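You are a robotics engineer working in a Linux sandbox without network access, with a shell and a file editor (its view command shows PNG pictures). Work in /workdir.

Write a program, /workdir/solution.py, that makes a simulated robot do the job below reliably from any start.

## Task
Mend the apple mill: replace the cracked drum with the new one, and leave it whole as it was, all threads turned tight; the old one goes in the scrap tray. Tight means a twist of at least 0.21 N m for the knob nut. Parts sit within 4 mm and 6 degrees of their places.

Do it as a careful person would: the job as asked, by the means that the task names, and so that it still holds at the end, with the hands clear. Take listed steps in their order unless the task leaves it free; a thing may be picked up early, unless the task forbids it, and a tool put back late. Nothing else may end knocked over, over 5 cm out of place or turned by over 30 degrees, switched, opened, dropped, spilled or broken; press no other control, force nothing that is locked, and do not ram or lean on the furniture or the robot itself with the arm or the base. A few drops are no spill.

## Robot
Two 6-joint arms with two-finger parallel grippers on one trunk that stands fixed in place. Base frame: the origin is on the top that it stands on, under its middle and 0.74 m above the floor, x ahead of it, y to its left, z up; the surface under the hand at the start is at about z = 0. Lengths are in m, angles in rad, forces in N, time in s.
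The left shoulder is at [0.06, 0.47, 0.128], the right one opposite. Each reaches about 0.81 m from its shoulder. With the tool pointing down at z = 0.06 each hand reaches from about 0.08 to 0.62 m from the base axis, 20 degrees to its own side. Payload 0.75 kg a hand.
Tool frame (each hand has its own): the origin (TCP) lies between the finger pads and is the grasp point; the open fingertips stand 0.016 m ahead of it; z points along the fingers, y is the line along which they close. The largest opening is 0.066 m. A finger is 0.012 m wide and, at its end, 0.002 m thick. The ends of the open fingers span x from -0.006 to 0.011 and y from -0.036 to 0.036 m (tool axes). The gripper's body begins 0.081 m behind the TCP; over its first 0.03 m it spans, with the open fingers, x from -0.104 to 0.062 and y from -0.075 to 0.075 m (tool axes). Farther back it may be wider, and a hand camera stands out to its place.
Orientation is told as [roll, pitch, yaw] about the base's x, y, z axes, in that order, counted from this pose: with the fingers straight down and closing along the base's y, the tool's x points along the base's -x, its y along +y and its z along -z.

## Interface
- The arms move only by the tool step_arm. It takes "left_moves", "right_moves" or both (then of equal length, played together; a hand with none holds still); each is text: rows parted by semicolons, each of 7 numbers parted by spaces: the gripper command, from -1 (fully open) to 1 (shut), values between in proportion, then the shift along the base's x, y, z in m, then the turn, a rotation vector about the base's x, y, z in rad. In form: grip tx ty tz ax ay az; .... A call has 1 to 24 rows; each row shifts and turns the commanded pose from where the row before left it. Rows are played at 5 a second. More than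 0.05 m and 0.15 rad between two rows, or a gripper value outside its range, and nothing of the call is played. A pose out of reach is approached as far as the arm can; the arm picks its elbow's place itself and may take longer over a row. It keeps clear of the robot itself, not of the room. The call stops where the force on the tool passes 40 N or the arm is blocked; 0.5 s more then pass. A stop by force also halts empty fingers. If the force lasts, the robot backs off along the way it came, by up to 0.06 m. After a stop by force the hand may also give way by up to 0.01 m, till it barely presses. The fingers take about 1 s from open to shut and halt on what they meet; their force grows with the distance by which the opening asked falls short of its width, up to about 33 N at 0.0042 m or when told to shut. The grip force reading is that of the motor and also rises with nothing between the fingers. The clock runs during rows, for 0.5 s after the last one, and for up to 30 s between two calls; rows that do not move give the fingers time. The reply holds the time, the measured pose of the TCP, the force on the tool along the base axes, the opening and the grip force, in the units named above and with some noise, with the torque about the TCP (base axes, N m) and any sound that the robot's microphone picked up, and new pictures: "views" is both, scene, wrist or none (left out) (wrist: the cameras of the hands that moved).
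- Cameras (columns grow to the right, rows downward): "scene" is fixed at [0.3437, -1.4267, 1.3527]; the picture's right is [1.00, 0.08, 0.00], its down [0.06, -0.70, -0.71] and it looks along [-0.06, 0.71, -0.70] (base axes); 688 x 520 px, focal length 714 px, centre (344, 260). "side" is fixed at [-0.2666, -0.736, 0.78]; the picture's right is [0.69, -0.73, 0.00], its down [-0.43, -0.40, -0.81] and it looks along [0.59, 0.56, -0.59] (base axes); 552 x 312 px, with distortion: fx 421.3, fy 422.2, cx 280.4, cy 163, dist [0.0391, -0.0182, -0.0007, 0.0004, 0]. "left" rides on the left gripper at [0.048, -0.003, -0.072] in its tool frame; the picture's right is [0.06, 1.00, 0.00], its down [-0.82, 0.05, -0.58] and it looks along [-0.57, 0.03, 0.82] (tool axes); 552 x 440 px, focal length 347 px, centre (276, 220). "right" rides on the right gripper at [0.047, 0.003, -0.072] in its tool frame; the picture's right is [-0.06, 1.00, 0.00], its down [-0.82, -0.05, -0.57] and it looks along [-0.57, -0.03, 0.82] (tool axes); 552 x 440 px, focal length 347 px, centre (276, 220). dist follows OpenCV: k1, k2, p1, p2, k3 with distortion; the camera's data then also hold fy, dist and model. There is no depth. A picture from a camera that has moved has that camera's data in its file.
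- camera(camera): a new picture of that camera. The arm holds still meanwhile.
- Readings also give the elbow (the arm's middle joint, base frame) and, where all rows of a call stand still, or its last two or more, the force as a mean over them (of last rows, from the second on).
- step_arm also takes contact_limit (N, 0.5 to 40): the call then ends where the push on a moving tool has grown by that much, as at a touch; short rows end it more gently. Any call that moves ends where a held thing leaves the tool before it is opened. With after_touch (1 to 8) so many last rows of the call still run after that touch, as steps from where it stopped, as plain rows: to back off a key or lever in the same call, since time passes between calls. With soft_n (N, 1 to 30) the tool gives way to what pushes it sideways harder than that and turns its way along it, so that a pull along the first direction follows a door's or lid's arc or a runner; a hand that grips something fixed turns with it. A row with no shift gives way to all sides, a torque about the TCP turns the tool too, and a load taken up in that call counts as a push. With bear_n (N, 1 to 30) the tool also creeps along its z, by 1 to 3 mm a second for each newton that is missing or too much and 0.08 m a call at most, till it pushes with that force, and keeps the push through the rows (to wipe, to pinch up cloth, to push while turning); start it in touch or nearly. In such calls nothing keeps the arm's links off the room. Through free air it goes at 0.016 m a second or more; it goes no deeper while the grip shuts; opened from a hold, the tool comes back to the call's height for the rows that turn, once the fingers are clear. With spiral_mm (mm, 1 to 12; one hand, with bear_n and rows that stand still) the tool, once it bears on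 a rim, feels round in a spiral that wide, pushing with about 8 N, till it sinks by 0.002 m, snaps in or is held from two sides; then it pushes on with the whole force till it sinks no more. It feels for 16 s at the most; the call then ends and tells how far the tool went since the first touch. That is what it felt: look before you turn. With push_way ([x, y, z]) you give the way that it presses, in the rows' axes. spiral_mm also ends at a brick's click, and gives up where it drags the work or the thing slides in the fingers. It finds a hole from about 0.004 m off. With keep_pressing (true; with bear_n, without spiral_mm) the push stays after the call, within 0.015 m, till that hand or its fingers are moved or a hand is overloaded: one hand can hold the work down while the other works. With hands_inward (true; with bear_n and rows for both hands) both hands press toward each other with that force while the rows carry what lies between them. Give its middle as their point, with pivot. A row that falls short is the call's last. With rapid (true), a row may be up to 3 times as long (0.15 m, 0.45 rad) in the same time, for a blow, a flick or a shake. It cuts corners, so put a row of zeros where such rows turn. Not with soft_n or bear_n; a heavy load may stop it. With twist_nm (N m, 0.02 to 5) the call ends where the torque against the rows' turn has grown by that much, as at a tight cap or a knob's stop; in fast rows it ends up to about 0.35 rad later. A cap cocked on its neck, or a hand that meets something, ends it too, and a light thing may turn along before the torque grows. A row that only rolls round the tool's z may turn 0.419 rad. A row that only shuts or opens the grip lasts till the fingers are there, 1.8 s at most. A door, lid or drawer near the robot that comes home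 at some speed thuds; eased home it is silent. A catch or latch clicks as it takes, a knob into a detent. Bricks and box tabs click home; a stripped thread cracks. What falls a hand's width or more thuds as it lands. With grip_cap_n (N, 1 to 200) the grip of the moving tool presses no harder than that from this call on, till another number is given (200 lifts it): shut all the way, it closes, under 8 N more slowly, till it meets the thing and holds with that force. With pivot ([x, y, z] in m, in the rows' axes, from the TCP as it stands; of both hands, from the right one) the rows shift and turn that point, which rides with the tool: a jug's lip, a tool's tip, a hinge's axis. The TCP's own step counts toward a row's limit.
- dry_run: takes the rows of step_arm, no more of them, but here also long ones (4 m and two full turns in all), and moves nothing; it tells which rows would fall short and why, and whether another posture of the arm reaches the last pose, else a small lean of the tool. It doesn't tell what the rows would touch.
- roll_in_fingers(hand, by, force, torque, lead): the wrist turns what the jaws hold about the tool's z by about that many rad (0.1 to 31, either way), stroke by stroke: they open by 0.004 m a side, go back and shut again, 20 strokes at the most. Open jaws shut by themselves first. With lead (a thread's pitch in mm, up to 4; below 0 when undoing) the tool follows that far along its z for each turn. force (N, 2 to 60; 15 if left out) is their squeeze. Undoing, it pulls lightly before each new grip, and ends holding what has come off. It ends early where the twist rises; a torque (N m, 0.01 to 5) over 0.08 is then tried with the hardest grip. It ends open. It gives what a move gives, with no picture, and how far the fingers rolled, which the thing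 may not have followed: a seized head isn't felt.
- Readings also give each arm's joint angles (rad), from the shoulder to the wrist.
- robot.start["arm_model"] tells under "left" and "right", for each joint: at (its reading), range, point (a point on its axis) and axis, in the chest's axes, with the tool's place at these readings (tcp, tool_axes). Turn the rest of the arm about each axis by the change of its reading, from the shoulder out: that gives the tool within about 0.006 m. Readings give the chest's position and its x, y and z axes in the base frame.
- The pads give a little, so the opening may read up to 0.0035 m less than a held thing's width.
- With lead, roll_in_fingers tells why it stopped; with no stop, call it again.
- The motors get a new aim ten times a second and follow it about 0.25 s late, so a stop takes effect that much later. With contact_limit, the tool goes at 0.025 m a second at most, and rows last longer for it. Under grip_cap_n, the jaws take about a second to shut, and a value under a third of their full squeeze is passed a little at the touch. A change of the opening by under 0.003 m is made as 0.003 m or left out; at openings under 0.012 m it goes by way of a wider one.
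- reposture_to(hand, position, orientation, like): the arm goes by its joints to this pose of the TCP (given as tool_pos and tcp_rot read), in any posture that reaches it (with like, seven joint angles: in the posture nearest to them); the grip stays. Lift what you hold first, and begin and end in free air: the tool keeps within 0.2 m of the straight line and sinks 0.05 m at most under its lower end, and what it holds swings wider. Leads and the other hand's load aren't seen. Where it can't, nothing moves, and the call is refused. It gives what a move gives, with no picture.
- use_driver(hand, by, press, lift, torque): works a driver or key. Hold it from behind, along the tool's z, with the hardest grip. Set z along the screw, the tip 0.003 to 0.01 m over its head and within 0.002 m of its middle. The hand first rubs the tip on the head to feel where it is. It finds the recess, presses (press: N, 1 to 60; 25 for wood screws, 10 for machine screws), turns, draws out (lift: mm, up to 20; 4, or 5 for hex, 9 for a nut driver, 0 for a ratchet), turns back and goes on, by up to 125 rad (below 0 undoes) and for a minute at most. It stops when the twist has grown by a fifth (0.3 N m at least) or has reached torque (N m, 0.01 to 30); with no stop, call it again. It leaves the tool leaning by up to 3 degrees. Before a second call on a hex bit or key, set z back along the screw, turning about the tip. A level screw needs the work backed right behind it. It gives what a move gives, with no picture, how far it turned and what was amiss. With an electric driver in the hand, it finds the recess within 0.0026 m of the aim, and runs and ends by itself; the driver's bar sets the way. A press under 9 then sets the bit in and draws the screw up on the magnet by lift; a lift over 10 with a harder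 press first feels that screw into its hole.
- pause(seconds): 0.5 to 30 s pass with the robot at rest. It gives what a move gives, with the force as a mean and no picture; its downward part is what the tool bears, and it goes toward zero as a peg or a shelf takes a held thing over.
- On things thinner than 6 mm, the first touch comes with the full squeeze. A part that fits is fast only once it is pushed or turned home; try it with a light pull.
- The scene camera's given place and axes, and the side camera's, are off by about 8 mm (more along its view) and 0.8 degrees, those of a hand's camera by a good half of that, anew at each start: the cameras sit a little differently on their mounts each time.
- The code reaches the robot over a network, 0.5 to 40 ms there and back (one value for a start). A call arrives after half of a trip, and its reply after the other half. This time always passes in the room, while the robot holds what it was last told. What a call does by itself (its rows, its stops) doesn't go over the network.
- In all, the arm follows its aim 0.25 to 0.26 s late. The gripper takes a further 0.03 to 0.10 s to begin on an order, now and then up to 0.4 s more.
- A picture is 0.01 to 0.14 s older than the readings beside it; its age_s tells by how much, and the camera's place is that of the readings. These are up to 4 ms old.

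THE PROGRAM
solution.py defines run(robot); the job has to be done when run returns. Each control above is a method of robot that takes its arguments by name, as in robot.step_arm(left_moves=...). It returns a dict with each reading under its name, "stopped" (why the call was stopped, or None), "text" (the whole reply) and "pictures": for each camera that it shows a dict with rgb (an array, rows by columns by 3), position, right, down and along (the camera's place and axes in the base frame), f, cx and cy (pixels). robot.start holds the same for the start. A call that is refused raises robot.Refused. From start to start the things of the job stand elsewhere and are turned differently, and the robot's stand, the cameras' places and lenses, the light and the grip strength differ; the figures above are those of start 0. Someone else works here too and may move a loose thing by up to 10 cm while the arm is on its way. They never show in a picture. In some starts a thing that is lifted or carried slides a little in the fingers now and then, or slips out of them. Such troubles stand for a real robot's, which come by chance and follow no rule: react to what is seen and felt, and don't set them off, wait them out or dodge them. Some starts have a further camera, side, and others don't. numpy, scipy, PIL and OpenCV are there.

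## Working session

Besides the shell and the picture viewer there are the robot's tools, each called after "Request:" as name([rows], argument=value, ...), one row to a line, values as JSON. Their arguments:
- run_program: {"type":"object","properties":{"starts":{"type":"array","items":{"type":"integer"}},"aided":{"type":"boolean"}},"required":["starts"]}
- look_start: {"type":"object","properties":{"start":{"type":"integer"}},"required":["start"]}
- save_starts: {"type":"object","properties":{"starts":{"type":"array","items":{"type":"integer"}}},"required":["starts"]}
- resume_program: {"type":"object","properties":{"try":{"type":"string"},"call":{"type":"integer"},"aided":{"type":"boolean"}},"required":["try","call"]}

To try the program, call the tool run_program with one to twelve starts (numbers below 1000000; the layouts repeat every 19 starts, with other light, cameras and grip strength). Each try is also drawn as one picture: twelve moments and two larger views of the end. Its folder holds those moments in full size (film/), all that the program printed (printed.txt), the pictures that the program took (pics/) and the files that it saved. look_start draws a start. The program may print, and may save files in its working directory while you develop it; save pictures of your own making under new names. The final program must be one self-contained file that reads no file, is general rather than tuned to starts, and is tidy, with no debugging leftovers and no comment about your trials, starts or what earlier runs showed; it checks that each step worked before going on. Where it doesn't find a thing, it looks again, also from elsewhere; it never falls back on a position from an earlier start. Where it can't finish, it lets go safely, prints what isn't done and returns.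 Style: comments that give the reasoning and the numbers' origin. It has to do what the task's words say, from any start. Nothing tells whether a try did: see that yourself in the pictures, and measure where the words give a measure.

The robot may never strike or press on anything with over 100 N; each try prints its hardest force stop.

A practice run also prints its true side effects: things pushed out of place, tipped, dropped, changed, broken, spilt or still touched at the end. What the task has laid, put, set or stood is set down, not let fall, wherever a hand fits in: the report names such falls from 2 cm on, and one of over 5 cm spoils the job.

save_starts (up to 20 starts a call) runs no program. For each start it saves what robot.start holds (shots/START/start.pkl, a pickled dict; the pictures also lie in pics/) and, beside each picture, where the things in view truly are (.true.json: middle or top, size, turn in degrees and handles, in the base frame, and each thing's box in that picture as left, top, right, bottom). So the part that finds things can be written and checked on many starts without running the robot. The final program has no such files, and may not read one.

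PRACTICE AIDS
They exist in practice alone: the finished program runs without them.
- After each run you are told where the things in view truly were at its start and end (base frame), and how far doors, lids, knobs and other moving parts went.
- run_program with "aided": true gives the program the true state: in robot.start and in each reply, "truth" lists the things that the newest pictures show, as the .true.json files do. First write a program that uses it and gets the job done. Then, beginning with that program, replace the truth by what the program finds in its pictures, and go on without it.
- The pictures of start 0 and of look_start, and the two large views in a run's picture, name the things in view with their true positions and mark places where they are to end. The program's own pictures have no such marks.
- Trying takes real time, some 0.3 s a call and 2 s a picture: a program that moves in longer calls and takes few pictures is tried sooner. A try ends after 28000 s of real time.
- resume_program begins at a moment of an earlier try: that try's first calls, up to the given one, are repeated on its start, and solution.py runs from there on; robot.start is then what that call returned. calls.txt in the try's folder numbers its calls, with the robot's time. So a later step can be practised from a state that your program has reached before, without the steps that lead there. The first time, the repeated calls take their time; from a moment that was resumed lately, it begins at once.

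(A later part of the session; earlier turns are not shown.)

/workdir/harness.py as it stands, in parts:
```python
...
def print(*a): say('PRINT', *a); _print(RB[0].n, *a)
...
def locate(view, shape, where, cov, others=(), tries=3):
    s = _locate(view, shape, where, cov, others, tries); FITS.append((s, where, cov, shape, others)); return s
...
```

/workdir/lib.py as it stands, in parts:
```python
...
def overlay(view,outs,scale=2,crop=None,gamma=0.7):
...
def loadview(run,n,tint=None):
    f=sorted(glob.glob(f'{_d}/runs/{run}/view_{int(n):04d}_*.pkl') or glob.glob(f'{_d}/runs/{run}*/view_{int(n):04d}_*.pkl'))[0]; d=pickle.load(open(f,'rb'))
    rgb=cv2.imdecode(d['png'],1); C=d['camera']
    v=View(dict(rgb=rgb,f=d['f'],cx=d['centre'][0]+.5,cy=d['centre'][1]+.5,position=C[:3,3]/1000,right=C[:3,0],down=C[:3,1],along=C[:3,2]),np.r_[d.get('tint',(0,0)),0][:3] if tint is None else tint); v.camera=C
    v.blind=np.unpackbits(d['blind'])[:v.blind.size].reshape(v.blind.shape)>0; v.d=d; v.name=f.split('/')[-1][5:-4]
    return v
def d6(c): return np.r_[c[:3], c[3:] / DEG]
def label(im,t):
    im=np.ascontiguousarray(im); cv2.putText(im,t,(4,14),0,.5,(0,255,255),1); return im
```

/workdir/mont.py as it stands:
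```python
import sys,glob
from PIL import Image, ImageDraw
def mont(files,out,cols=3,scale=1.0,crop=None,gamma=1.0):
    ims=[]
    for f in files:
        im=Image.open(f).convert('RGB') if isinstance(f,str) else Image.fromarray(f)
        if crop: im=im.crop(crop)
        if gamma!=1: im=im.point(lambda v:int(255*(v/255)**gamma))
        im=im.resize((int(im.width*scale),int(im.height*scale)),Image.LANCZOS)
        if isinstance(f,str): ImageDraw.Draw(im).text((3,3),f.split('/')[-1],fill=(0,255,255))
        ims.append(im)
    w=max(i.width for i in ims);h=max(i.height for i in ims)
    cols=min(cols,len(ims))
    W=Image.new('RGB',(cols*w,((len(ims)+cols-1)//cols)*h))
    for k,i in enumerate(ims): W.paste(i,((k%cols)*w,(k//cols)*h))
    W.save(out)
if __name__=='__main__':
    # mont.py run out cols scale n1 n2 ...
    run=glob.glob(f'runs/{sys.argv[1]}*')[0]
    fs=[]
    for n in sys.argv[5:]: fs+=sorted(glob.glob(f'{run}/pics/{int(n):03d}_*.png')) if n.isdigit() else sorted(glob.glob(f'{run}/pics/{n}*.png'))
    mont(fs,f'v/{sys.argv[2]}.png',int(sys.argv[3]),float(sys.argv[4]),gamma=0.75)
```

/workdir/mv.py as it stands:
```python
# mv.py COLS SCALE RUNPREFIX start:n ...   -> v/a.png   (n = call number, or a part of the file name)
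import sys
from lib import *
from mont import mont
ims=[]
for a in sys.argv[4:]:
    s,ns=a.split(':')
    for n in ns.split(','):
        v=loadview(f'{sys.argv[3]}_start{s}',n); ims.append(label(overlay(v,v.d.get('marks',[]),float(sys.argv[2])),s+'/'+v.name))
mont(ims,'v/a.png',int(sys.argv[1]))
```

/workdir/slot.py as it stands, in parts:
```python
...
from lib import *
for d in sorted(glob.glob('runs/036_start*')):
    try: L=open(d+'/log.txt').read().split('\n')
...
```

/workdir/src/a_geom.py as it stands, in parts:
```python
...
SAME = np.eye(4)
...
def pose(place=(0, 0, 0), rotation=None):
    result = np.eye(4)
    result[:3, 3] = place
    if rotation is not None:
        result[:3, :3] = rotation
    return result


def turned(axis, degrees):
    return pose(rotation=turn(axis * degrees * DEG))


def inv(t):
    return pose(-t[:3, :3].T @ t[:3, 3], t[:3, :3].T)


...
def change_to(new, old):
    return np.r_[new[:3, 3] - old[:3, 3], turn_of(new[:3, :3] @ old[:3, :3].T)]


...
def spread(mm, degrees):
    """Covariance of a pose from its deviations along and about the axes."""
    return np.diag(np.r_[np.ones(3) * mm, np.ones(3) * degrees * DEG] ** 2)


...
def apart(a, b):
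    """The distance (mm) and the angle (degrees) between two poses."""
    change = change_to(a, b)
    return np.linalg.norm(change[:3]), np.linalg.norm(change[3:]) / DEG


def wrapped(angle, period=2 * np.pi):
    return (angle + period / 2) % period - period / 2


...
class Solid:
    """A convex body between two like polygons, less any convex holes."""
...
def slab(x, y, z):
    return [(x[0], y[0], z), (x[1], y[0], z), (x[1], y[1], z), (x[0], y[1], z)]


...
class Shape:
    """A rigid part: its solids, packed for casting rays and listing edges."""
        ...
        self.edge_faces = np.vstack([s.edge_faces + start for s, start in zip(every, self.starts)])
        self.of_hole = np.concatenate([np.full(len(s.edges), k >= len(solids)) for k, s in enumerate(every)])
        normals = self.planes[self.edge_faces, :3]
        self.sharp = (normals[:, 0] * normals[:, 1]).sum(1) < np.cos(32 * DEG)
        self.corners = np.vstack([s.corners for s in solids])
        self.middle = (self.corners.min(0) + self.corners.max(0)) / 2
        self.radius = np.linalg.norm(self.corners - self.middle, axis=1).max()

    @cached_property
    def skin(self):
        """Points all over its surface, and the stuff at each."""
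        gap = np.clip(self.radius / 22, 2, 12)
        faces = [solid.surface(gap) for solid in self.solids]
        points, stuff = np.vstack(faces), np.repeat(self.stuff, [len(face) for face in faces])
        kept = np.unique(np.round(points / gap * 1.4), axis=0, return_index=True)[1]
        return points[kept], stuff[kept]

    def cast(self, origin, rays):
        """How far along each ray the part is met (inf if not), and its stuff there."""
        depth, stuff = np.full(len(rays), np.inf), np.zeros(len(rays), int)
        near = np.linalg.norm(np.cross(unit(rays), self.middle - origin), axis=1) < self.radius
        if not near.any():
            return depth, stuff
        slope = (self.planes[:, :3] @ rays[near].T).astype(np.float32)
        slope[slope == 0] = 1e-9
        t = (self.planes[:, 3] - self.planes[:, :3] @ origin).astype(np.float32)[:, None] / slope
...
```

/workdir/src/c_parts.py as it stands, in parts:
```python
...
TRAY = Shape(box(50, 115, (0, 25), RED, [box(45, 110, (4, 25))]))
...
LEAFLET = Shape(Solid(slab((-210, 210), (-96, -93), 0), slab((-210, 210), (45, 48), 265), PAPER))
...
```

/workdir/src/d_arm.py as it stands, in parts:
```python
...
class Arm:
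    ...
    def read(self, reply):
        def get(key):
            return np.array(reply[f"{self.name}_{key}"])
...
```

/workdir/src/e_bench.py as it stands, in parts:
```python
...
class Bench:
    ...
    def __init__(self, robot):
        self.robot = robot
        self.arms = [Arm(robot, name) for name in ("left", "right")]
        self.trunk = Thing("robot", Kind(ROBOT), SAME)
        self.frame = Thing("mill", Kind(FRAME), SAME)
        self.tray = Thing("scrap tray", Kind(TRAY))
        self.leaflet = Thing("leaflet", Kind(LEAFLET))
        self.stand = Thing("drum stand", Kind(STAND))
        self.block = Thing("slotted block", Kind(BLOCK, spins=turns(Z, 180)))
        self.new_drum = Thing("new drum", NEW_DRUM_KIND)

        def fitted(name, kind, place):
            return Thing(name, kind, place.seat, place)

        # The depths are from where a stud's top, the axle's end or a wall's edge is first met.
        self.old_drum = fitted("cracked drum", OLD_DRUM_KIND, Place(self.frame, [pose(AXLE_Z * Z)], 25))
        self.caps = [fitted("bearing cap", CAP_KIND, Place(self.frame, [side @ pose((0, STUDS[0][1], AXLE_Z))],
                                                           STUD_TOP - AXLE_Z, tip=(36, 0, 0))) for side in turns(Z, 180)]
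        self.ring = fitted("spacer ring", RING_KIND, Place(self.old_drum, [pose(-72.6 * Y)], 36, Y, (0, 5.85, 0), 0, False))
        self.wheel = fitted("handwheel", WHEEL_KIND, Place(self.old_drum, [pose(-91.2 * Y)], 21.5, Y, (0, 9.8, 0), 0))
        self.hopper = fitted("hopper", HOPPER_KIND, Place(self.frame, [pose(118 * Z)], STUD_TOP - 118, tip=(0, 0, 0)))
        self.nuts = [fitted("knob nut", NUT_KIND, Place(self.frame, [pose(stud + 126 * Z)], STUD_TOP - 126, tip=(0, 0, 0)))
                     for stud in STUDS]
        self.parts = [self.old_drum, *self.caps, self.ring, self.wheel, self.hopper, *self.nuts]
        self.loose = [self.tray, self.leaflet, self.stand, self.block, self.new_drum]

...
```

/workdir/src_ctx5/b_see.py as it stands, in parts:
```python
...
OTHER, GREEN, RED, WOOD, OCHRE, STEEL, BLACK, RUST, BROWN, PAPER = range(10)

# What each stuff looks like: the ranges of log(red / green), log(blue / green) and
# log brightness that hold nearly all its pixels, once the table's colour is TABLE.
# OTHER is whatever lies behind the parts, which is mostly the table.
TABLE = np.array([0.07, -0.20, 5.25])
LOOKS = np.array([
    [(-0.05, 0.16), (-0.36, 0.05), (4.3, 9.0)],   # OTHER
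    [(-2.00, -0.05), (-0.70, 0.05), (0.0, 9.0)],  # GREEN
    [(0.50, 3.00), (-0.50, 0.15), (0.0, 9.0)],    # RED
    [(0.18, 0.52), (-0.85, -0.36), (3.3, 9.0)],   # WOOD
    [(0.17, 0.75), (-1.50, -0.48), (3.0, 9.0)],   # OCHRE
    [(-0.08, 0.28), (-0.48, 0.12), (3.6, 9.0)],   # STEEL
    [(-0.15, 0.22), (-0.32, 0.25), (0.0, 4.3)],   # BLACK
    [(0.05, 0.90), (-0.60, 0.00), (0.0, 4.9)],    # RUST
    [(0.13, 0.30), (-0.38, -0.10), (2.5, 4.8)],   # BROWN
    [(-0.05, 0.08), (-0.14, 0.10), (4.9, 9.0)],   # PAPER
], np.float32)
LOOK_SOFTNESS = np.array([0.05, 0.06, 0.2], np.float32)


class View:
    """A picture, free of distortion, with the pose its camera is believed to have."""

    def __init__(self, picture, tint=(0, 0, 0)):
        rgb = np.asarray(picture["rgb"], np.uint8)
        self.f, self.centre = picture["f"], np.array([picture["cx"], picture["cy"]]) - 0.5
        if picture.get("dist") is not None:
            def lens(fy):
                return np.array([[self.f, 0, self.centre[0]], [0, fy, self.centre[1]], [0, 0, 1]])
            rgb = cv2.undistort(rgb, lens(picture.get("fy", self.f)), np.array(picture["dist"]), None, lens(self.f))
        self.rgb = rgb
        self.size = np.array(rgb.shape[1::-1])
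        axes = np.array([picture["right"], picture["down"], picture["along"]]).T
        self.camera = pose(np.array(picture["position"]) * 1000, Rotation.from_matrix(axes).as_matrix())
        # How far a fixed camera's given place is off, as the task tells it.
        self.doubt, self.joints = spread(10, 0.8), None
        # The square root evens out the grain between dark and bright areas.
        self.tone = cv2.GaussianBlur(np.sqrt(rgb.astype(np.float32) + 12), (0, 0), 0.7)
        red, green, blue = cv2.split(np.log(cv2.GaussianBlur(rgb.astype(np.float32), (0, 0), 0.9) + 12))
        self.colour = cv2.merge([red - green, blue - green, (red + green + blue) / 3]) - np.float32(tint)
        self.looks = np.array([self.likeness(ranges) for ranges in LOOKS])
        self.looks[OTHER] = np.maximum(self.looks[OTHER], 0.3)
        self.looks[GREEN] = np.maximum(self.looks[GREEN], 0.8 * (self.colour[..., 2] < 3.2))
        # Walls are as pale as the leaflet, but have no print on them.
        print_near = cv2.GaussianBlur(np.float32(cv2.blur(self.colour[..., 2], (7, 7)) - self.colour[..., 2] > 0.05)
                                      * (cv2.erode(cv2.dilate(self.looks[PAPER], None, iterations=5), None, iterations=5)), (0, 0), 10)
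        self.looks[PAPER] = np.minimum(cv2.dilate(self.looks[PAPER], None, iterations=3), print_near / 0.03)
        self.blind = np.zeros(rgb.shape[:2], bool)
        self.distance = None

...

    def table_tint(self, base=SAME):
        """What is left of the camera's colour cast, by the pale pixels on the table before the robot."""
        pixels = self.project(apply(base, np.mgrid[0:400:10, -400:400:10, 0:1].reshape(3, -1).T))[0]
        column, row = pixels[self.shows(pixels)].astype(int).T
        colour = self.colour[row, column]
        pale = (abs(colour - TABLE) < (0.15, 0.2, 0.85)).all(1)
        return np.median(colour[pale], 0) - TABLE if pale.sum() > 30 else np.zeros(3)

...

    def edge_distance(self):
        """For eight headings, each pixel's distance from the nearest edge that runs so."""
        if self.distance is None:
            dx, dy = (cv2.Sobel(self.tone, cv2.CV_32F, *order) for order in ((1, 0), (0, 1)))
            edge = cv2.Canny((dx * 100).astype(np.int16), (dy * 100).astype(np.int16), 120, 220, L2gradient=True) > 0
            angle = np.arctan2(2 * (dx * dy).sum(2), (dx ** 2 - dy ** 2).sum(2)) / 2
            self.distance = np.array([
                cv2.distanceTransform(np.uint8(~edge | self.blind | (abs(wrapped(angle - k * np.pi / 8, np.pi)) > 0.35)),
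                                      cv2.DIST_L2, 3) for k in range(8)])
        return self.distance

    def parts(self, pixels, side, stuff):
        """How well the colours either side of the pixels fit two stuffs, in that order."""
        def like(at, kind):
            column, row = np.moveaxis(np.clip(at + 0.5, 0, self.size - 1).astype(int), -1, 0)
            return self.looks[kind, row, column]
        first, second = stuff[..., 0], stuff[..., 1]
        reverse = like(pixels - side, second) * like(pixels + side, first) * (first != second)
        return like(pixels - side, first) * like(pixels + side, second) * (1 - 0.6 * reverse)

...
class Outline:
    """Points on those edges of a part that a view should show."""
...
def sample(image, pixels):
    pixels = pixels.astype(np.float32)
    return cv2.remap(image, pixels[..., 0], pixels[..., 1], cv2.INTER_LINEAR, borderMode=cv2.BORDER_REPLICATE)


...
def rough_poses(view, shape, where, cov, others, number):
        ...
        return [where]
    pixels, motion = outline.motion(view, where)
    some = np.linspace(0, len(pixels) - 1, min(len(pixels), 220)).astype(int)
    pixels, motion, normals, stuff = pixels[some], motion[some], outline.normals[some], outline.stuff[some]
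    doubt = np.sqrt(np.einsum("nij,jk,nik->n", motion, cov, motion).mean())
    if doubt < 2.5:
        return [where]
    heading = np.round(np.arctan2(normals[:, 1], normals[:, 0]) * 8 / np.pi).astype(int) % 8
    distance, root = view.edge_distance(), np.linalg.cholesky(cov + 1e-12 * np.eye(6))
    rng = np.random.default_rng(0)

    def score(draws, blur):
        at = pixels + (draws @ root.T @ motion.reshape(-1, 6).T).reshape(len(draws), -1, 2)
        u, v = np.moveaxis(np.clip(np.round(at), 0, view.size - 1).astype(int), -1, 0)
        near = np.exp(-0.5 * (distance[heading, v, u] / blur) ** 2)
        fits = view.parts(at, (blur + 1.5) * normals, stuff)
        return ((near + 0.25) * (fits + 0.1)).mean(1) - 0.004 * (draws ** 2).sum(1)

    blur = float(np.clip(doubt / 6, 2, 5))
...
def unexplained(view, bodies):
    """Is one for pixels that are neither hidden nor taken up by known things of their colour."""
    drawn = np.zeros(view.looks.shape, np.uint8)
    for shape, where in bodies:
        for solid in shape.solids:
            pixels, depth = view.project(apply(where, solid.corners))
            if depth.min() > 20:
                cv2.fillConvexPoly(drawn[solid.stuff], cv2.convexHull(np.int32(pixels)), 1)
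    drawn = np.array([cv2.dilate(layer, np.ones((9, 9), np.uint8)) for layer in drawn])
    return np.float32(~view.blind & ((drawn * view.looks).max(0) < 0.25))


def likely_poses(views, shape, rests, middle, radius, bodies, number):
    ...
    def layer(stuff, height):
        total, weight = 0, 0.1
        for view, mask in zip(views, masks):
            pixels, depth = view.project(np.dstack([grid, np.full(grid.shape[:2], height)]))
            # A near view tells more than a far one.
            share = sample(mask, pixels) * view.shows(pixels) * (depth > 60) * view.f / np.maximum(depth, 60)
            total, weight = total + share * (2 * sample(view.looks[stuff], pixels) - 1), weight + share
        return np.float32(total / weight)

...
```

```bash
cd /workdir && for s in 2 3 4 5 7 10 12; do echo "== $s"; awk '/STEP 8 /,/STEP 13 /' runs/036_start$s/log.txt | grep -E "STEP|(see|held) new drum" | sed -E 's/.*(STEP [0-9]+).*/| \1:/; s/.*(see|held) new drum.* t([0-9]+).*/\2/' | tr '\n' ' '; echo; done; awk '/STEP 12 /,/STEP 13 /' runs/036_start7/log.txt | grep -v "mill . ok" | cut -c1-150 | tail -32
```

```text
== 2
| STEP 8: 170 170 170 179 179 169 | STEP 9: | STEP 10: | STEP 11: 169 169 169 169 169 169 169 169 169 | STEP 12: 169 169 169 169 170 170 172 173 180 170 | STEP 13: 
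== 3
| STEP 8: 0 0 0 2 0 7 | STEP 9: | STEP 10: | STEP 11: 7 7 7 10 11 11 11 | STEP 12: 11 11 11 11 11 11 11 5 4 5 1 6 | STEP 13: 
== 4
| STEP 8: 0 0 0 1 0 0 | STEP 9: | STEP 10: | STEP 11: 11 11 11 11 11 11 11 11 11 | STEP 12: 11 11 11 11 11 11 6 3 1 9 | STEP 13: 
== 5
| STEP 8: 0 0 0 0 0 0 0 0 | STEP 9: | STEP 10: | STEP 11: 11 11 11 11 11 11 11 11 11 | STEP 12: 11 11 11 11 11 11 11 3 2 7 | STEP 13: 
== 7
| STEP 8: 82 82 82 89 90 90 101 | STEP 9: | STEP 10: | STEP 11: 101 101 101 101 101 101 101 | STEP 12: 101 101 101 101 101 101 101 95 88 79 | STEP 13: 
== 10
| STEP 8: 0 0 0 5 1 11 | STEP 9: | STEP 10: | STEP 11: 11 11 11 11 11 11 11 11 | STEP 12: 11 11 11 11 11 11 3 2 5 | STEP 13: 
== 12
| STEP 8: 0 0 0 0 0 11 | STEP 9: | STEP 10: | STEP 11: 11 11 11 11 11 11 11 11 11 | STEP 12: 11 11 11 12 11 11 5 1 8 | STEP 13: 
614   went r [-26.5 -289.4 150.0 -179.7 -6.6 179.8] miss [-0.6 -0.3 -0.3 0.2 0.4 0.1]
615   see handwheel ok 0.80/149 0.80  d [1.1 0.5 1.5 0.2 -0.0 -0.0] err [0.7 -0.4 0.5] y180.0 t90 
618   see handwheel ok 0.78/157 0.78  d [-0.8 0.1 0.4 -0.2 -0.5 0.0] err [-0.0 -0.3 0.9] y180.0 t90 
620   closed 11.5 F 33
621   push miss [-1.0 -0.7 -1.4 -0.2 -0.2 0.0] F [0.3 0.7 -6.4]
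621  choose handwheel right from [-33.2 -290.3 121.1 -179.4 -6.2 179.8] e0.2 to [-2.0 -91.2 138.5 179.9 -11.4 179.9] e0.2 0.0s
624   went r [-2.1 -137.7 138.4 179.9 -11.4 179.9] miss [-1.0 0.5 -0.7 0.0 -0.2 0.2]
625   held handwheel ok 0.80/128 0.81  d [-0.8 0.3 -0.8 -0.3 0.3 -0.1] err [-0.0 0.2 0.5] y177.0 t91 
625   see new drum ok 0.58/31 0.54  d [-0.1 0.0 -0.5 -0.0 0.1 0.4] err [0.5 -0.1 -0.1] y-90.0 t101 
630   held handwheel ok 0.79/126 0.80  d [0.0 -0.0 0.0 0.1 0.0 0.0] err [0.1 -0.5 0.8] y179.0 t90 
630   see new drum ok 0.49/36 0.55  d [0.3 0.3 0.1 -0.2 -0.5 -0.4] err [0.6 0.2 0.1] y-90.0 t101 
635   held handwheel ok 0.77/123 0.78  d [-0.0 0.0 0.1 -0.1 0.0 0.0] err [-0.4 -0.5 0.6] y179.0 t90 
635   see new drum ok 0.53/42 0.58  d [0.0 0.1 -0.1 0.1 0.0 0.0] err [0.7 0.3 -0.0] y-90.0 t101 
641   held handwheel ok 0.77/123 0.78  d [0.0 -0.0 -0.0 0.0 0.0 -0.0] err [-0.6 -0.1 0.4] y178.0 t90 
641   see new drum ok 0.56/43 0.57  d [0.0 -0.0 -0.0 -0.0 -0.0 -0.0] err [0.6 0.3 -0.0] y-90.0 t101 
642   push miss [-0.3 -1.0 -0.1 0.1 0.2 0.2] F [-2.5 -7.3 -2.8]
643   held handwheel ok 0.78/126 0.79  d [-0.0 0.0 -0.0 0.0 0.0 0.0] err [-0.7 0.2 0.7] y177.0 t91 
643   see new drum ok 0.55/52 0.61  d [-0.3 0.1 -0.1 0.0 0.1 0.1] err [0.3 0.4 -0.1] y-90.0 t101 
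644   push miss [0.1 0.2 -0.6 0.2 -0.0 0.3] F [-2.5 -7.1 -2.2]
645   held handwheel ok 0.81/130 0.81  d [0.0 -0.0 -0.1 0.0 -0.0 0.0] err [-0.1 0.2 0.7] y177.0 t91 
645   see new drum ok 0.61/82 0.63  d [-0.1 0.1 0.0 0.0 -0.0 0.1] err [0.3 0.5 -0.1] y-90.0 t101 
646   push miss [0.4 -0.0 -0.1 0.3 -0.2 0.1] F [-2.4 -7.8 -1.7]
647   held handwheel ok 0.80/129 0.80  d [0.0 -0.0 0.0 0.0 0.1 0.0] err [-0.1 0.1 0.2] y177.0 t91 
647   see new drum ok 0.62/94 0.63  d [-0.3 0.1 -0.1 0.1 -0.2 0.2] err [0.1 0.6 -0.3] y-90.0 t101 
649   held handwheel ok 0.82/131 0.82  d [0.0 -0.0 -0.0 0.0 0.0 0.0] err [-0.2 -0.4 0.3] y137.0 t90 
649   see new drum ok 0.61/82 0.61  d [0.2 0.0 0.3 -0.1 -0.4 -0.0] err [0.3 -0.3 0.1] y-90.0 t95 
651   held handwheel ok 0.81/129 0.81  d [-0.0 0.0 -0.0 0.0 0.2 -0.0] err [-0.1 0.2 0.4] y6.0 t90 
651   see new drum ok 0.63/85 0.64  d [0.3 0.7 -0.2 -0.0 -4.4 -0.1] err [0.6 0.4 -0.1] y-90.0 t88 
656   see new drum ok 0.70/207 0.70  d [-0.6 -0.0 -0.4 0.2 -9.5 -0.2] err [-0.1 0.3 -0.5] y-90.0 t79 
656   see handwheel ok 0.80/134 0.82  d [-0.9 0.1 -1.3 -0.3 -6.7 -0.2] err [-0.1 0.2 0.4] y0.0 t90 
656 CHECKPOINT s13
656 STEP 13 hopper t 1390.5
```

```bash
cd /workdir && cat > tr.py <<'EOF'
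from lib import *
import re
V=[]
for d in sorted(glob.glob('runs/036_start*')):
    for l in open(d+'/log.txt'):
        if 'see scrap tray' in l:
            v=loadview(d[5:],int(l.split()[0])); v.looks; V.append(v)
print(len(V))
def octa(x,y,c,z): return [(sx*(x-a),sy*(y-b),z) for sx,sy,a,b in ((1,1,0,c),(1,1,c,0),(-1,1,c,0),(-1,1,0,c),(-1,-1,0,c),(-1,-1,c,0),(1,-1,c,0),(1,-1,0,c))]
def mk(x0,x1,h,c,cre=False,wall=3):
    return Shape(Solid(octa(x0,x0+65,c,0),octa(x1,x1+65,c,h),RED,[Solid(octa(x0-wall,x0+65-wall,c,4),octa(x1-wall,x1+65-wall,c,h))]),creases=cre)
def test(sh,tag):
    R=[]
    for v in V:
        f=[f for f in v.d['fits'] if f['shape']=='TRAY'][0]
        t=[t for t in v.d['truth'] if t['name']=='scrap tray'][0]; c=np.array(t['centre'])*1000-v.d['m']
        others=[(globals()[n],w) for n,w in f['others']]
        w=pose((c[0],c[1],0))
        s=locate(v,sh,w,f['cov'],others); R.append((s.merit,*d6(change_to(s.pose,w))))
    R=np.array(R); print(tag,'merit',np.percentile(R[:,0],[5,25,50]),'mean',R[:,1:4].mean(0),'sd',R[:,1:4].std(0))
test(TRAY,'old')
for a in [(50,50,25,4),(48,50,25,4),(46,50,25,4),(44,50,25,4),(46,51,25,5),(46,50,22,4),(46,50,28,4)]: test(mk(*a),a)
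print([t for t in V[0].d['truth'] if t['name']=='scrap tray'])
EOF
python3 tr.py | head -30
```

```text
51
old merit [0.42 0.57 0.6 ] mean [ 0.09  0.64 -0.89] sd [1.08 1.18 1.26]
(50, 50, 25, 4) merit [0.74 0.82 0.85] mean [-0.14  0.6  -1.02] sd [0.92 0.94 1.04]
(48, 50, 25, 4) merit [0.75 0.82 0.85] mean [-0.32  0.79 -0.75] sd [0.89 0.95 0.89]
(46, 50, 25, 4) merit [0.73 0.81 0.85] mean [-0.42  0.82 -0.63] sd [0.85 0.97 0.95]
(44, 50, 25, 4) merit [0.73 0.81 0.85] mean [-0.4   0.81 -0.66] sd [0.82 0.98 0.94]
(46, 51, 25, 5) merit [0.73 0.83 0.87] mean [-0.25 -0.65 -3.02] sd [0.83 1.97 1.05]
(46, 50, 22, 4) merit [0.73 0.79 0.85] mean [-0.32  0.64  2.15] sd [0.86 1.04 0.95]
(46, 50, 28, 4) merit [0.73 0.83 0.85] mean [-0.44  1.01 -3.49] sd [0.83 1.25 1.04]
[{'name': 'scrap tray', 'centre': [0.43, 0.4, 0.013], 'size': [0.23, 0.1, 0.025], 'yaw': -90.0, 'tilt': 0, 'foot_top_z': [0.0, 0.025]}]
```

```bash
cd /workdir && cat > lf.py <<'EOF'
import pickle,glob,sys,numpy as np
for d in sorted(glob.glob(f'runs/{sys.argv[1]}*')):
    last={}
    for f in sorted(glob.glob(d+'/view_*.pkl')):
        v=pickle.load(open(f,'rb'))
        for t in v['truth'] or []:
            if 'centre' in t and any(k in t['name'] for k in ('leaflet','stand','block','tray')):
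                c=np.r_[np.array(t['centre'])*1000-v['m'],t['yaw']]
                if t['name'] in last and abs(c-last[t['name']][0]).max()>1.5: print(d[-7:],t['name'],last[t['name']],'->',c.round(),f[-14:-4])
                last[t['name']]=(c.round(),f[-14:-4])
EOF
python3 lf.py 036 | head; grep -E "find LEAF" runs/036_start7/log.txt | cut -c1-90;  python3 - <<'EOF'
import pickle,glob
v=pickle.load(open(sorted(glob.glob('/workdir/runs/036_start7/view_*.pkl'))[8],'rb')); print([t['name'] for t in v['truth']],[t for t in v['truth'] if 'leaf' in t['name']])
EOF
grep -E "went|choose" runs/036_start7/log.txt | awk '{print}' | grep -E "went r \[(1[2-9][0-9]|[2-9][0-9][0-9])|went l \[(1[2-9][0-9]|[2-9][0-9][0-9])" | cut -c1-100; ls runs/036_start7 | grep -v -E "view_|ck_"
```

```text
_start2 slotted block (array([ -25., -262.,    9.,  -90.]), '0275_right') -> [ -23. -262.    9.  -90.] 0277_right
_start7 leaflet (array([ 309., -200.,  133., -104.]), '_0349_left') -> [ 312. -202.  133. -105.] _0358_left
54   find LEAFLET [349.2 -219.4 -0.7 0.8 0.7 74.9] 0.55 0.61 0.42 0.33 0.41 0.14 0.68 0.77
['new drum', 'spacer ring', 'handwheel', 'bearing cap', 'bearing cap', 'wooden hopper', 'knob nut', 'knob nut', 'cracked drum', 'scrap tray inside', 'leaflet', 'slotted block', 'scrap tray', 'drum stand'] [{'name': 'leaflet', 'centre': [0.464, -0.21, 0.133], 'size': [0.42, 0.193, 0.265], 'yaw': -104.0, 'tilt': 0, 'foot_top_z': [0.0, 0.265]}]
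16   went l [143.8 268.9 344.7 180.0 10.0 179.9] miss [1.0 -1.1 1.9 -0.2 -0.2 -0.0]
30   went l [149.8 508.9 330.0 180.0 0.0 179.9] miss [-0.1 0.5 0.6 -0.0 -0.1 0.2]
44   went r [142.9 -251.1 344.7 180.0 10.0 179.9] miss [0.1 -0.1 1.3 0.3 -0.3 -0.0]
59   went r [148.8 -488.0 330.0 180.0 0.0 -179.8] miss [0.2 -0.1 0.5 0.2 0.0 -0.0]
118   went l [156.7 57.0 96.0 180.0 0.0 -157.5] miss [-1.2 1.3 2.2 -0.7 -0.2 -0.4]
132   went l [145.0 512.0 330.0 180.0 0.0 -179.8] miss [0.5 -0.8 1.7 -0.1 -0.1 0.1]
193   went r [142.5 -138.1 96.0 -180.0 0.0 -112.5] miss [-0.2 -1.8 -0.4 -0.5 -0.1 0.2]
207   went r [148.8 -488.0 330.0 180.0 0.0 -179.8] miss [0.0 1.3 1.9 -0.1 -0.1 0.2]
222   went l [337.9 225.1 72.4 -180.0 0.0 -135.0] miss [-0.9 -0.8 2.3 -0.2 -0.1 0.2]
236   went l [145.0 512.0 330.0 180.0 0.0 -179.8] miss [1.3 -0.3 0.9 0.1 -0.1 -0.1]
328   went r [148.8 -488.0 330.0 180.0 0.0 -179.8] miss [0.6 1.7 1.8 -0.2 -0.2 0.1]
348   went l [232.1 -26.9 62.1 180.0 15.0 90.0] miss [-2.6 0.4 -0.3 -0.0 0.3 -0.3]
363   went l [145.0 512.0 330.0 180.0 0.0 -179.8] miss [0.4 -0.3 0.4 0.1 -0.0 0.2]
377   went r [128.4 -258.5 61.6 180.0 15.0 135.0] miss [0.3 0.6 -0.3 -0.2 -0.1 -0.2]
391   went r [148.8 -488.0 330.0 180.0 0.0 -179.8] miss [-0.1 -0.6 1.5 -0.3 -0.1 -0.1]
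394   went l [178.1 331.4 176.4 180.0 10.0 90.0] miss [-0.4 0.0 0.6 0.0 0.1 -0.4]
410   went l [173.9 267.7 76.0 179.3 0.2 90.1] miss [-0.7 -0.2 2.7 0.3 -0.3 -0.3]
472   went l [232.0 -16.3 86.3 180.0 14.8 90.0] miss [0.4 -0.8 3.9 -0.4 -0.4 0.0]
525   went l [145.0 512.0 330.0 180.0 0.0 -179.8] miss [2.2 -0.7 0.4 0.1 -0.3 -0.0]
660   went r [148.8 -488.0 330.0 180.0 0.0 -179.8] miss [1.4 0.8 1.1 0.0 -0.2 0.1]
663   went l [338.1 223.8 100.0 -179.9 0.3 -135.0] miss [-0.6 -2.2 0.3 -0.3 0.2 0.3]
698   went l [156.1 55.4 123.3 -180.0 0.4 -157.9] miss [-0.9 -2.3 1.5 -0.2 0.1 0.1]
779   went l [145.0 512.0 330.0 180.0 0.0 -179.8] miss [1.5 -0.8 2.2 0.3 0.2 -0.2]
782   went r [142.2 -138.5 123.8 180.0 0.2 -157.9] miss [0.7 0.9 0.8 -0.2 -0.2 0.7]
860   went r [148.8 -488.0 330.0 180.0 0.0 -179.8] miss [-1.2 0.0 -0.1 0.4 -0.3 0.0]
calls.txt
film
film.png
log.txt
pics
printed.txt
solution.py
```

```bash
cd /workdir && cat > lf2.py <<'EOF'
from lib import *
from mont import mont
ims=[]
for run,ns in (('036_start7',None),):
    fs=sorted(glob.glob(f'runs/{run}/view_*.pkl'))[:12]
    for f in fs:
        v=loadview(run,int(f.split('_')[-2])); t=[t for t in v.d['truth'] if t['name']=='leaflet']
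        if not t: continue
        t=t[0]; w=pose((np.array(t['centre'])*1000-v.d['m'])*(1,1,0))@turned(Z,t['yaw'])
        ims.append(label(overlay(v,[Outline(v,LEAFLET,w)],0.8),v.name))
mont(ims,'v/a.png',4)
EOF
python3 lf2.py; grep -h "find LEAF" runs/036_start*/log.txt | cut -c1-100
```

```text
56   find LEAFLET [293.2 -329.1 2.2 -2.0 -0.2 -87.2] 0.64 0.43 0.10 0.32 0.54 0.19 0.15 0.24 0.18 0.
55   find LEAFLET [305.4 -296.0 -9.2 1.6 -1.4 -109.3] 0.48 0.68 0.20 0.27 0.16 0.30 0.35 0.45 0.12 0
65   find LEAFLET [279.4 -251.8 -0.3 -2.7 0.1 -92.6] 0.57 0.68 0.08 0.19 0.30 0.23 0.12 0.14 0.11 0.
57   find LEAFLET [301.5 -311.9 0.7 -3.6 -0.4 -75.1] 0.78 0.57 0.22 0.15 0.38 0.75 0.17 0.15 0.64 0.
58   find LEAFLET [240.0 -325.9 0.8 -2.5 -0.1 -88.9] 0.79 0.77 0.31 0.20 0.15 0.14 0.10 0.33 0.60 0.
60   find LEAFLET [327.8 -346.8 -3.8 -2.3 -0.2 -90.1] 0.54 0.62 0.51 0.30 0.21 0.25 0.13 0.27 0.11 0
57   find LEAFLET [246.4 -295.6 -2.3 -2.3 -0.1 -106.3] 0.66 0.62 0.29 0.32 0.49 0.56 0.26 0.36 0.19 
59   find LEAFLET [293.3 -377.9 0.9 -2.8 -0.4 -93.0] 0.78 0.65 0.60 0.35 0.10 0.35 0.53 0.50 0.23 0.
56   find LEAFLET [260.4 -364.7 -0.7 -2.4 -0.1 -90.3] 0.68 0.58 0.26 0.25 0.14 0.17 0.46 0.40 0.16 0
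55   find LEAFLET [238.9 -405.6 -2.7 -2.9 -0.3 -95.9] 0.81 0.69 0.08 0.29 0.42 0.34 0.43 0.36 0.14 0
54   find LEAFLET [349.2 -219.4 -0.7 0.8 0.7 74.9] 0.55 0.61 0.42 0.33 0.41 0.14 0.68 0.77 0.23 0.19
57   find LEAFLET [299.9 -306.7 -2.6 -0.6 -3.3 -102.3] 0.42 0.53 0.16 0.22 0.08 0.16 0.19 0.16 0.33 
```

View /workdir/v/a.png

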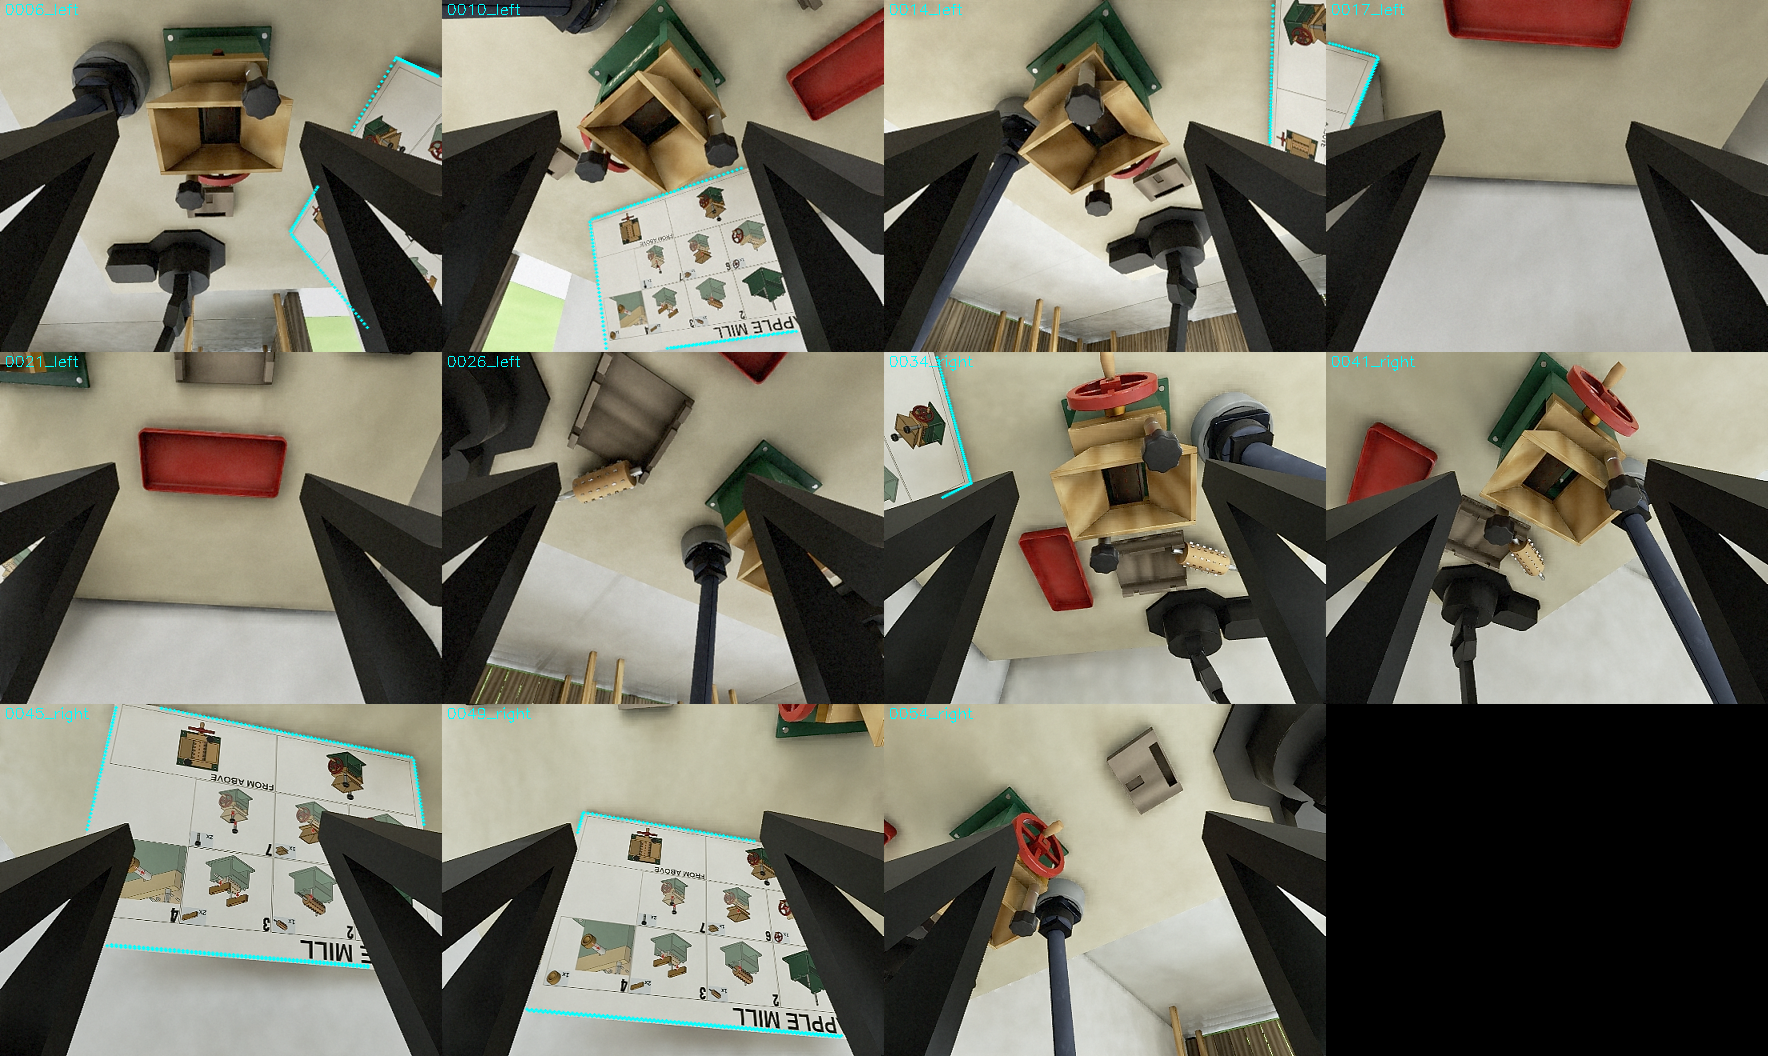

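```bash
cd /workdir && cat > lf3.py <<'EOF'
from lib import *
V=[]
for d in sorted(glob.glob('runs/036_start*'))[:9]:
    for f in sorted(glob.glob(d+'/view_*.pkl'))[:12]:
        n=int(f.split('_')[-2]); dd=pickle.load(open(f,'rb')); t=[t for t in dd['truth'] if t['name']=='leaflet']
        if not t or dd['arm']!='right' or n<43: continue
        v=loadview(d[5:],n); t=t[0]; w=pose((np.array(t['centre'])*1000-v.d['m'])*(1,1,0))@turned(Z,t['yaw'])
        if len(Outline(v,LEAFLET,w).points)>120: V.append((v,w))
print(len(V))
for y0,y1,h in ((-96,45,265),(-96,50,265),(-96,54,265),(-96,57,262),(-96,54,259),(-96,58,265)):
    sh=Shape(Solid(slab((-210,210),(y0,y0+3),0),slab((-210,210),(y1,y1+3),h),PAPER)); R=[]
    for v,w in V:
        s=locate(v,sh,w,spread((3,3,1),(.1,.1,1))+v.d['doubt']*0+spread(2,.3)); R.append((s.merit,*d6(change_to(inv(w)@s.pose,SAME))))
    R=np.array(R); print(y0,y1,h,R.mean(0),R.std(0))
EOF
python3 lf3.py | head
```

```text
12
-96 45 265 [ 0.64 -0.32 -2.35  1.4  -0.33  0.01 -0.08] [0.09 2.17 1.49 1.67 0.16 0.17 0.28]
-96 50 265 [ 0.61 -1.02 -1.27 -0.9  -0.16 -0.02 -0.03] [0.12 1.8  1.82 1.74 0.13 0.15 0.29]
-96 54 265 [ 0.64 -1.86 -0.98 -2.76 -0.15 -0.05 -0.06] [0.1  1.88 3.18 1.72 0.11 0.13 0.31]
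-96 57 262 [ 0.63 -1.82 -1.68 -0.7  -0.07 -0.02  0.04] [0.11 2.03 2.68 1.66 0.07 0.17 0.36]
-96 54 259 [ 0.66 -0.88 -2.78  3.96 -0.15 -0.03 -0.03] [0.09 1.7  3.07 1.76 0.08 0.11 0.28]
-96 58 265 [ 0.62 -1.63 -1.89 -3.76 -0.03 -0.08 -0.07] [0.1  1.99 4.27 1.79 0.05 0.13 0.29]
```

```bash
cd /workdir && cp -r src src_ctx6 && python3 - <<'EOF'
import re
p='src/b_see.py'; s=open(p).read()
a=s.index('# What each stuff looks like'); b=s.index('class View:')
s=s[:a]+'''# What each stuff looks like: the ranges of log(red / green), log(blue / green) and
# log brightness that hold nearly all its pixels, once the table's colour is TABLE.
# OTHER is whatever lies behind the parts, which is mostly the table.
TABLE = np.array([0.07, -0.20, 5.25])
LOOKS = [
    (OTHER, (-0.05, 0.16), (-0.36, 0.05), (4.3, 9.0)),
    (GREEN, (-2.00, -0.05), (-0.70, 0.05), (0.0, 9.0)),
    (RED, (0.50, 3.00), (-0.50, 0.15), (0.0, 9.0)),
    (WOOD, (0.18, 0.52), (-0.85, -0.36), (3.3, 9.0)),
    (OCHRE, (0.17, 0.75), (-1.50, -0.48), (3.0, 9.0)),
    (OCHRE, (0.00, 0.20), (-0.90, -0.36), (5.2, 9.0)),    # where it glares
    (STEEL, (-0.08, 0.28), (-0.48, 0.12), (3.6, 9.0)),
    (BLACK, (-0.15, 0.22), (-0.32, 0.25), (0.0, 4.3)),
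    (RUST, (0.05, 0.90), (-0.60, 0.00), (0.0, 4.9)),
    (BROWN, (0.13, 0.30), (-0.38, -0.10), (2.5, 4.8)),
    (PAPER, (-0.05, 0.08), (-0.14, 0.10), (4.9, 9.0)),
]
LOOK_SOFTNESS = np.array([0.05, 0.06, 0.2], np.float32)
DEEP_SHADOW = 3.3   # below this brightness a pixel's colour is mostly grain


def likenesses(colour):
    """For each stuff, how much each pixel looks like it: 0 to 255."""
    looks = np.zeros((PAPER + 1, *colour.shape[:2]), np.float32)
    for stuff, *ranges in LOOKS:
        low, high = np.float32(ranges).T
        outside = np.maximum(np.maximum(low - colour, colour - high), 0) / LOOK_SOFTNESS
        looks[stuff] = np.maximum(looks[stuff], np.exp(-0.5 * (outside ** 2).sum(2)))
    dark = colour[..., 2] < DEEP_SHADOW
    looks[OTHER] = np.maximum(looks[OTHER], 0.3)
    looks[GREEN] = np.maximum(looks[GREEN], 0.8 * dark)
    looks[:PAPER] = np.maximum(looks[:PAPER], 0.5 * dark)
    # Walls are as pale as the leaflet, but have no print on them.
    printed = np.float32(cv2.blur(colour[..., 2], (7, 7)) - colour[..., 2] > 0.05)
    printed *= cv2.morphologyEx(looks[PAPER], cv2.MORPH_CLOSE, np.ones((11, 11), np.uint8))
    looks[PAPER] = np.minimum(cv2.dilate(looks[PAPER], None, iterations=3), cv2.GaussianBlur(printed, (0, 0), 10) / 0.03)
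    return np.uint8(255 * looks)


'''+s[b:]
a=s.index('        self.colour = cv2.merge'); b=s.index('    def table_tint')
s=s[:a]+'''        colour = cv2.merge([red - green, blue - green, (red + green + blue) / 3]) - np.float32(tint)
        self.colour, self.looks = np.float16(colour), likenesses(colour)
        self.blind = np.zeros(rgb.shape[:2], bool)

'''+s[b:]
s=s.replace("        colour = self.colour[row, column]\n","        colour = np.float32(self.colour[row, column])\n")
a=s.index('    def edge_distance(self):'); b=s.index('    def parts(self')
s=s[:a]+'''    @cached_property
    def edge_distance(self):
        """For eight headings, each pixel's distance from the nearest edge that runs so, in eighths of a pixel."""
        dx, dy = (cv2.Sobel(self.tone, cv2.CV_32F, *order) for order in ((1, 0), (0, 1)))
        edge = cv2.Canny(np.int16(dx * 100), np.int16(dy * 100), 120, 220, L2gradient=True) > 0
        angle = np.arctan2(2 * (dx * dy).sum(2), (dx ** 2 - dy ** 2).sum(2)) / 2
        clear = [~edge | self.blind | (abs(wrapped(angle - k * np.pi / 8, np.pi)) > 0.35) for k in range(8)]
        return np.uint8([np.minimum(8 * cv2.distanceTransform(np.uint8(mask), cv2.DIST_L2, 3), 255) for mask in clear])

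'''+s[b:]
s=s.replace("return self.looks[kind, row, column]","return self.looks[kind, row, column] / np.float32(255)")
s=s.replace("    distance, root = view.edge_distance(), np.linalg.cholesky(cov + 1e-12 * np.eye(6))\n    rng = np.random.default_rng(0)\n","    root, rng = np.linalg.cholesky(cov + 1e-12 * np.eye(6)), np.random.default_rng(0)\n")
s=s.replace("(distance[heading, v, u] / blur) ** 2","(view.edge_distance[heading, v, u] / np.float32(8 * blur)) ** 2")
s=s.replace("((drawn * view.looks).max(0) < 0.25)","((drawn * view.looks).max(0) < 64)")
s=s.replace("(2 * sample(view.looks[stuff], pixels) - 1)","(sample(view.looks[stuff], pixels) / np.float32(127.5) - 1)")
open(p,'w').write(s)
EOF
cat > refit.py <<'EOF'
# refit.py RUN SHAPE[,SHAPE] [stride]: re-run the stored 'usual' fits with the present code; merits old vs new
import sys
from lib import *
run,names=sys.argv[1],sys.argv[2].split(','); stride=int(sys.argv[3]) if len(sys.argv)>3 else 1
R={}; k=0
for d in sorted(glob.glob(f'runs/{run}*')):
    for f in sorted(glob.glob(d+'/view_*.pkl')):
        dd=pickle.load(open(f,'rb')); fs=[x for x in dd.get('fits',[]) if x['shape'] in names]
        if not fs: continue
        k+=1
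        if k%stride and min(x['merit'] for x in fs)>.5: continue
        v=loadview(d[5:],int(f.split('_')[-2]))
        for x in fs:
            s=locate(v,globals()[x['shape']],x['where'],x['cov'],[(globals()[n],w) for n,w in x['others']])
            R.setdefault(x['shape'],[]).append((x['merit'],s.merit,apart(s.pose,x['pose'])[0],d[-2:]+'/'+v.name))
for n,r in R.items():
    a=np.array([x[:3] for x in r]); print(n,len(r),'old',np.percentile(a[:,0],[0,2,10,50]),'new',np.percentile(a[:,1],[0,2,10,50]),'moved',np.percentile(a[:,2],[50,90]),[(x[3],round(x[1],2)) for x in sorted(r,key=lambda x:x[1])[:6]])
EOF
time python3 refit.py 036 CAP,RING,NUT,HOPPER,WHEEL,BLOCK,NEW_DRUM 5 | cut -c1-330
```

```text
NUT 47 old [0.41 0.43 0.45 0.59] new [0.44 0.45 0.46 0.6 ] moved [0.04 0.22] [('t6/0065_left', np.float64(0.44)), ('t4/0881_right', np.float64(0.45)), ('t2/0812_right', np.float64(0.46)), ('12/0147_right', np.float64(0.46)), ('11/0167_right', np.float64(0.46)), ('t3/0148_right', np.float64(0.46))]
HOPPER 25 old [0.28 0.32 0.58 0.72] new [0.28 0.32 0.64 0.78] moved [0.04 0.4 ] [('11/0725_left', np.float64(0.28)), ('11/0728_left', np.float64(0.36)), ('10/0732_left', np.float64(0.64)), ('12/0227_right', np.float64(0.64)), ('10/0717_left', np.float64(0.65)), ('10/0220_left', np.float64(0.69))]
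WHEEL 44 old [0.44 0.59 0.68 0.8 ] new [0.45 0.58 0.68 0.8 ] moved [0.03 1.12] [('t7/0274_right', np.float64(0.45)), ('t2/0270_right', np.float64(0.6)), ('11/0663_right', np.float64(0.67)), ('t2/0252_right', np.float64(0.68)), ('t5/0328_right', np.float64(0.68)), ('t5/0303_right', np.float64(0.68))]
BLOCK 31 old [0.48 0.5  0.59 0.68] new [0.48 0.51 0.58 0.68] moved [0.02 0.11] [('t5/0281_right', np.float64(0.48)), ('12/0342_right', np.float64(0.53)), ('11/0310_right', np.float64(0.57)), ('t2/0252_right', np.float64(0.58)), ('t3/0289_right', np.float64(0.59)), ('t3/0307_right', np.float64(0.61))]
RING 42 old [0.24 0.27 0.4  0.67] new [0.37 0.4  0.52 0.7 ] moved [0.04 0.14] [('11/0652_right', np.float64(0.37)), ('10/0643_right', np.float64(0.4)), ('12/0738_right', np.float64(0.48)), ('11/0654_right', np.float64(0.49)), ('10/0641_right', np.float64(0.52)), ('t4/0665_right', np.float64(0.53))]
CAP 98 old [0.35 0.35 0.39 0.62] new [0.39 0.51 0.57 0.78] moved [0.06 0.32] [('t6/0587_left', np.float64(0.39)), ('t5/0574_left', np.float64(0.5)), ('t5/0572_left', np.float64(0.51)), ('t5/0564_left', np.float64(0.54)), ('t3/0554_left', np.float64(0.54)), ('t5/0568_left', np.float64(0.55))]
NEW_DRUM 58 old [0.47 0.48 0.53 0.62] new [0.5  0.51 0.56 0.62] moved [0.08 0.34] [('t5/0700_right', np.float64(0.5)), ('11/0649_right', np.float64(0.51)), ('t7/0630_right', np.float64(0.52)), ('12/0770_right', np.float64(0.55)), ('t3/0653_right', np.float64(0.55)), ('11/0698_right', np.float64(0.56))]
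real	1m23.855s
user	2m16.210s
sys	0m1.179s
```

```bash
cd /workdir && python3 mv.py 3 1.1 036 11:652 6:587,65 4:881 2:812 12:147
```

```text
(no output)
```

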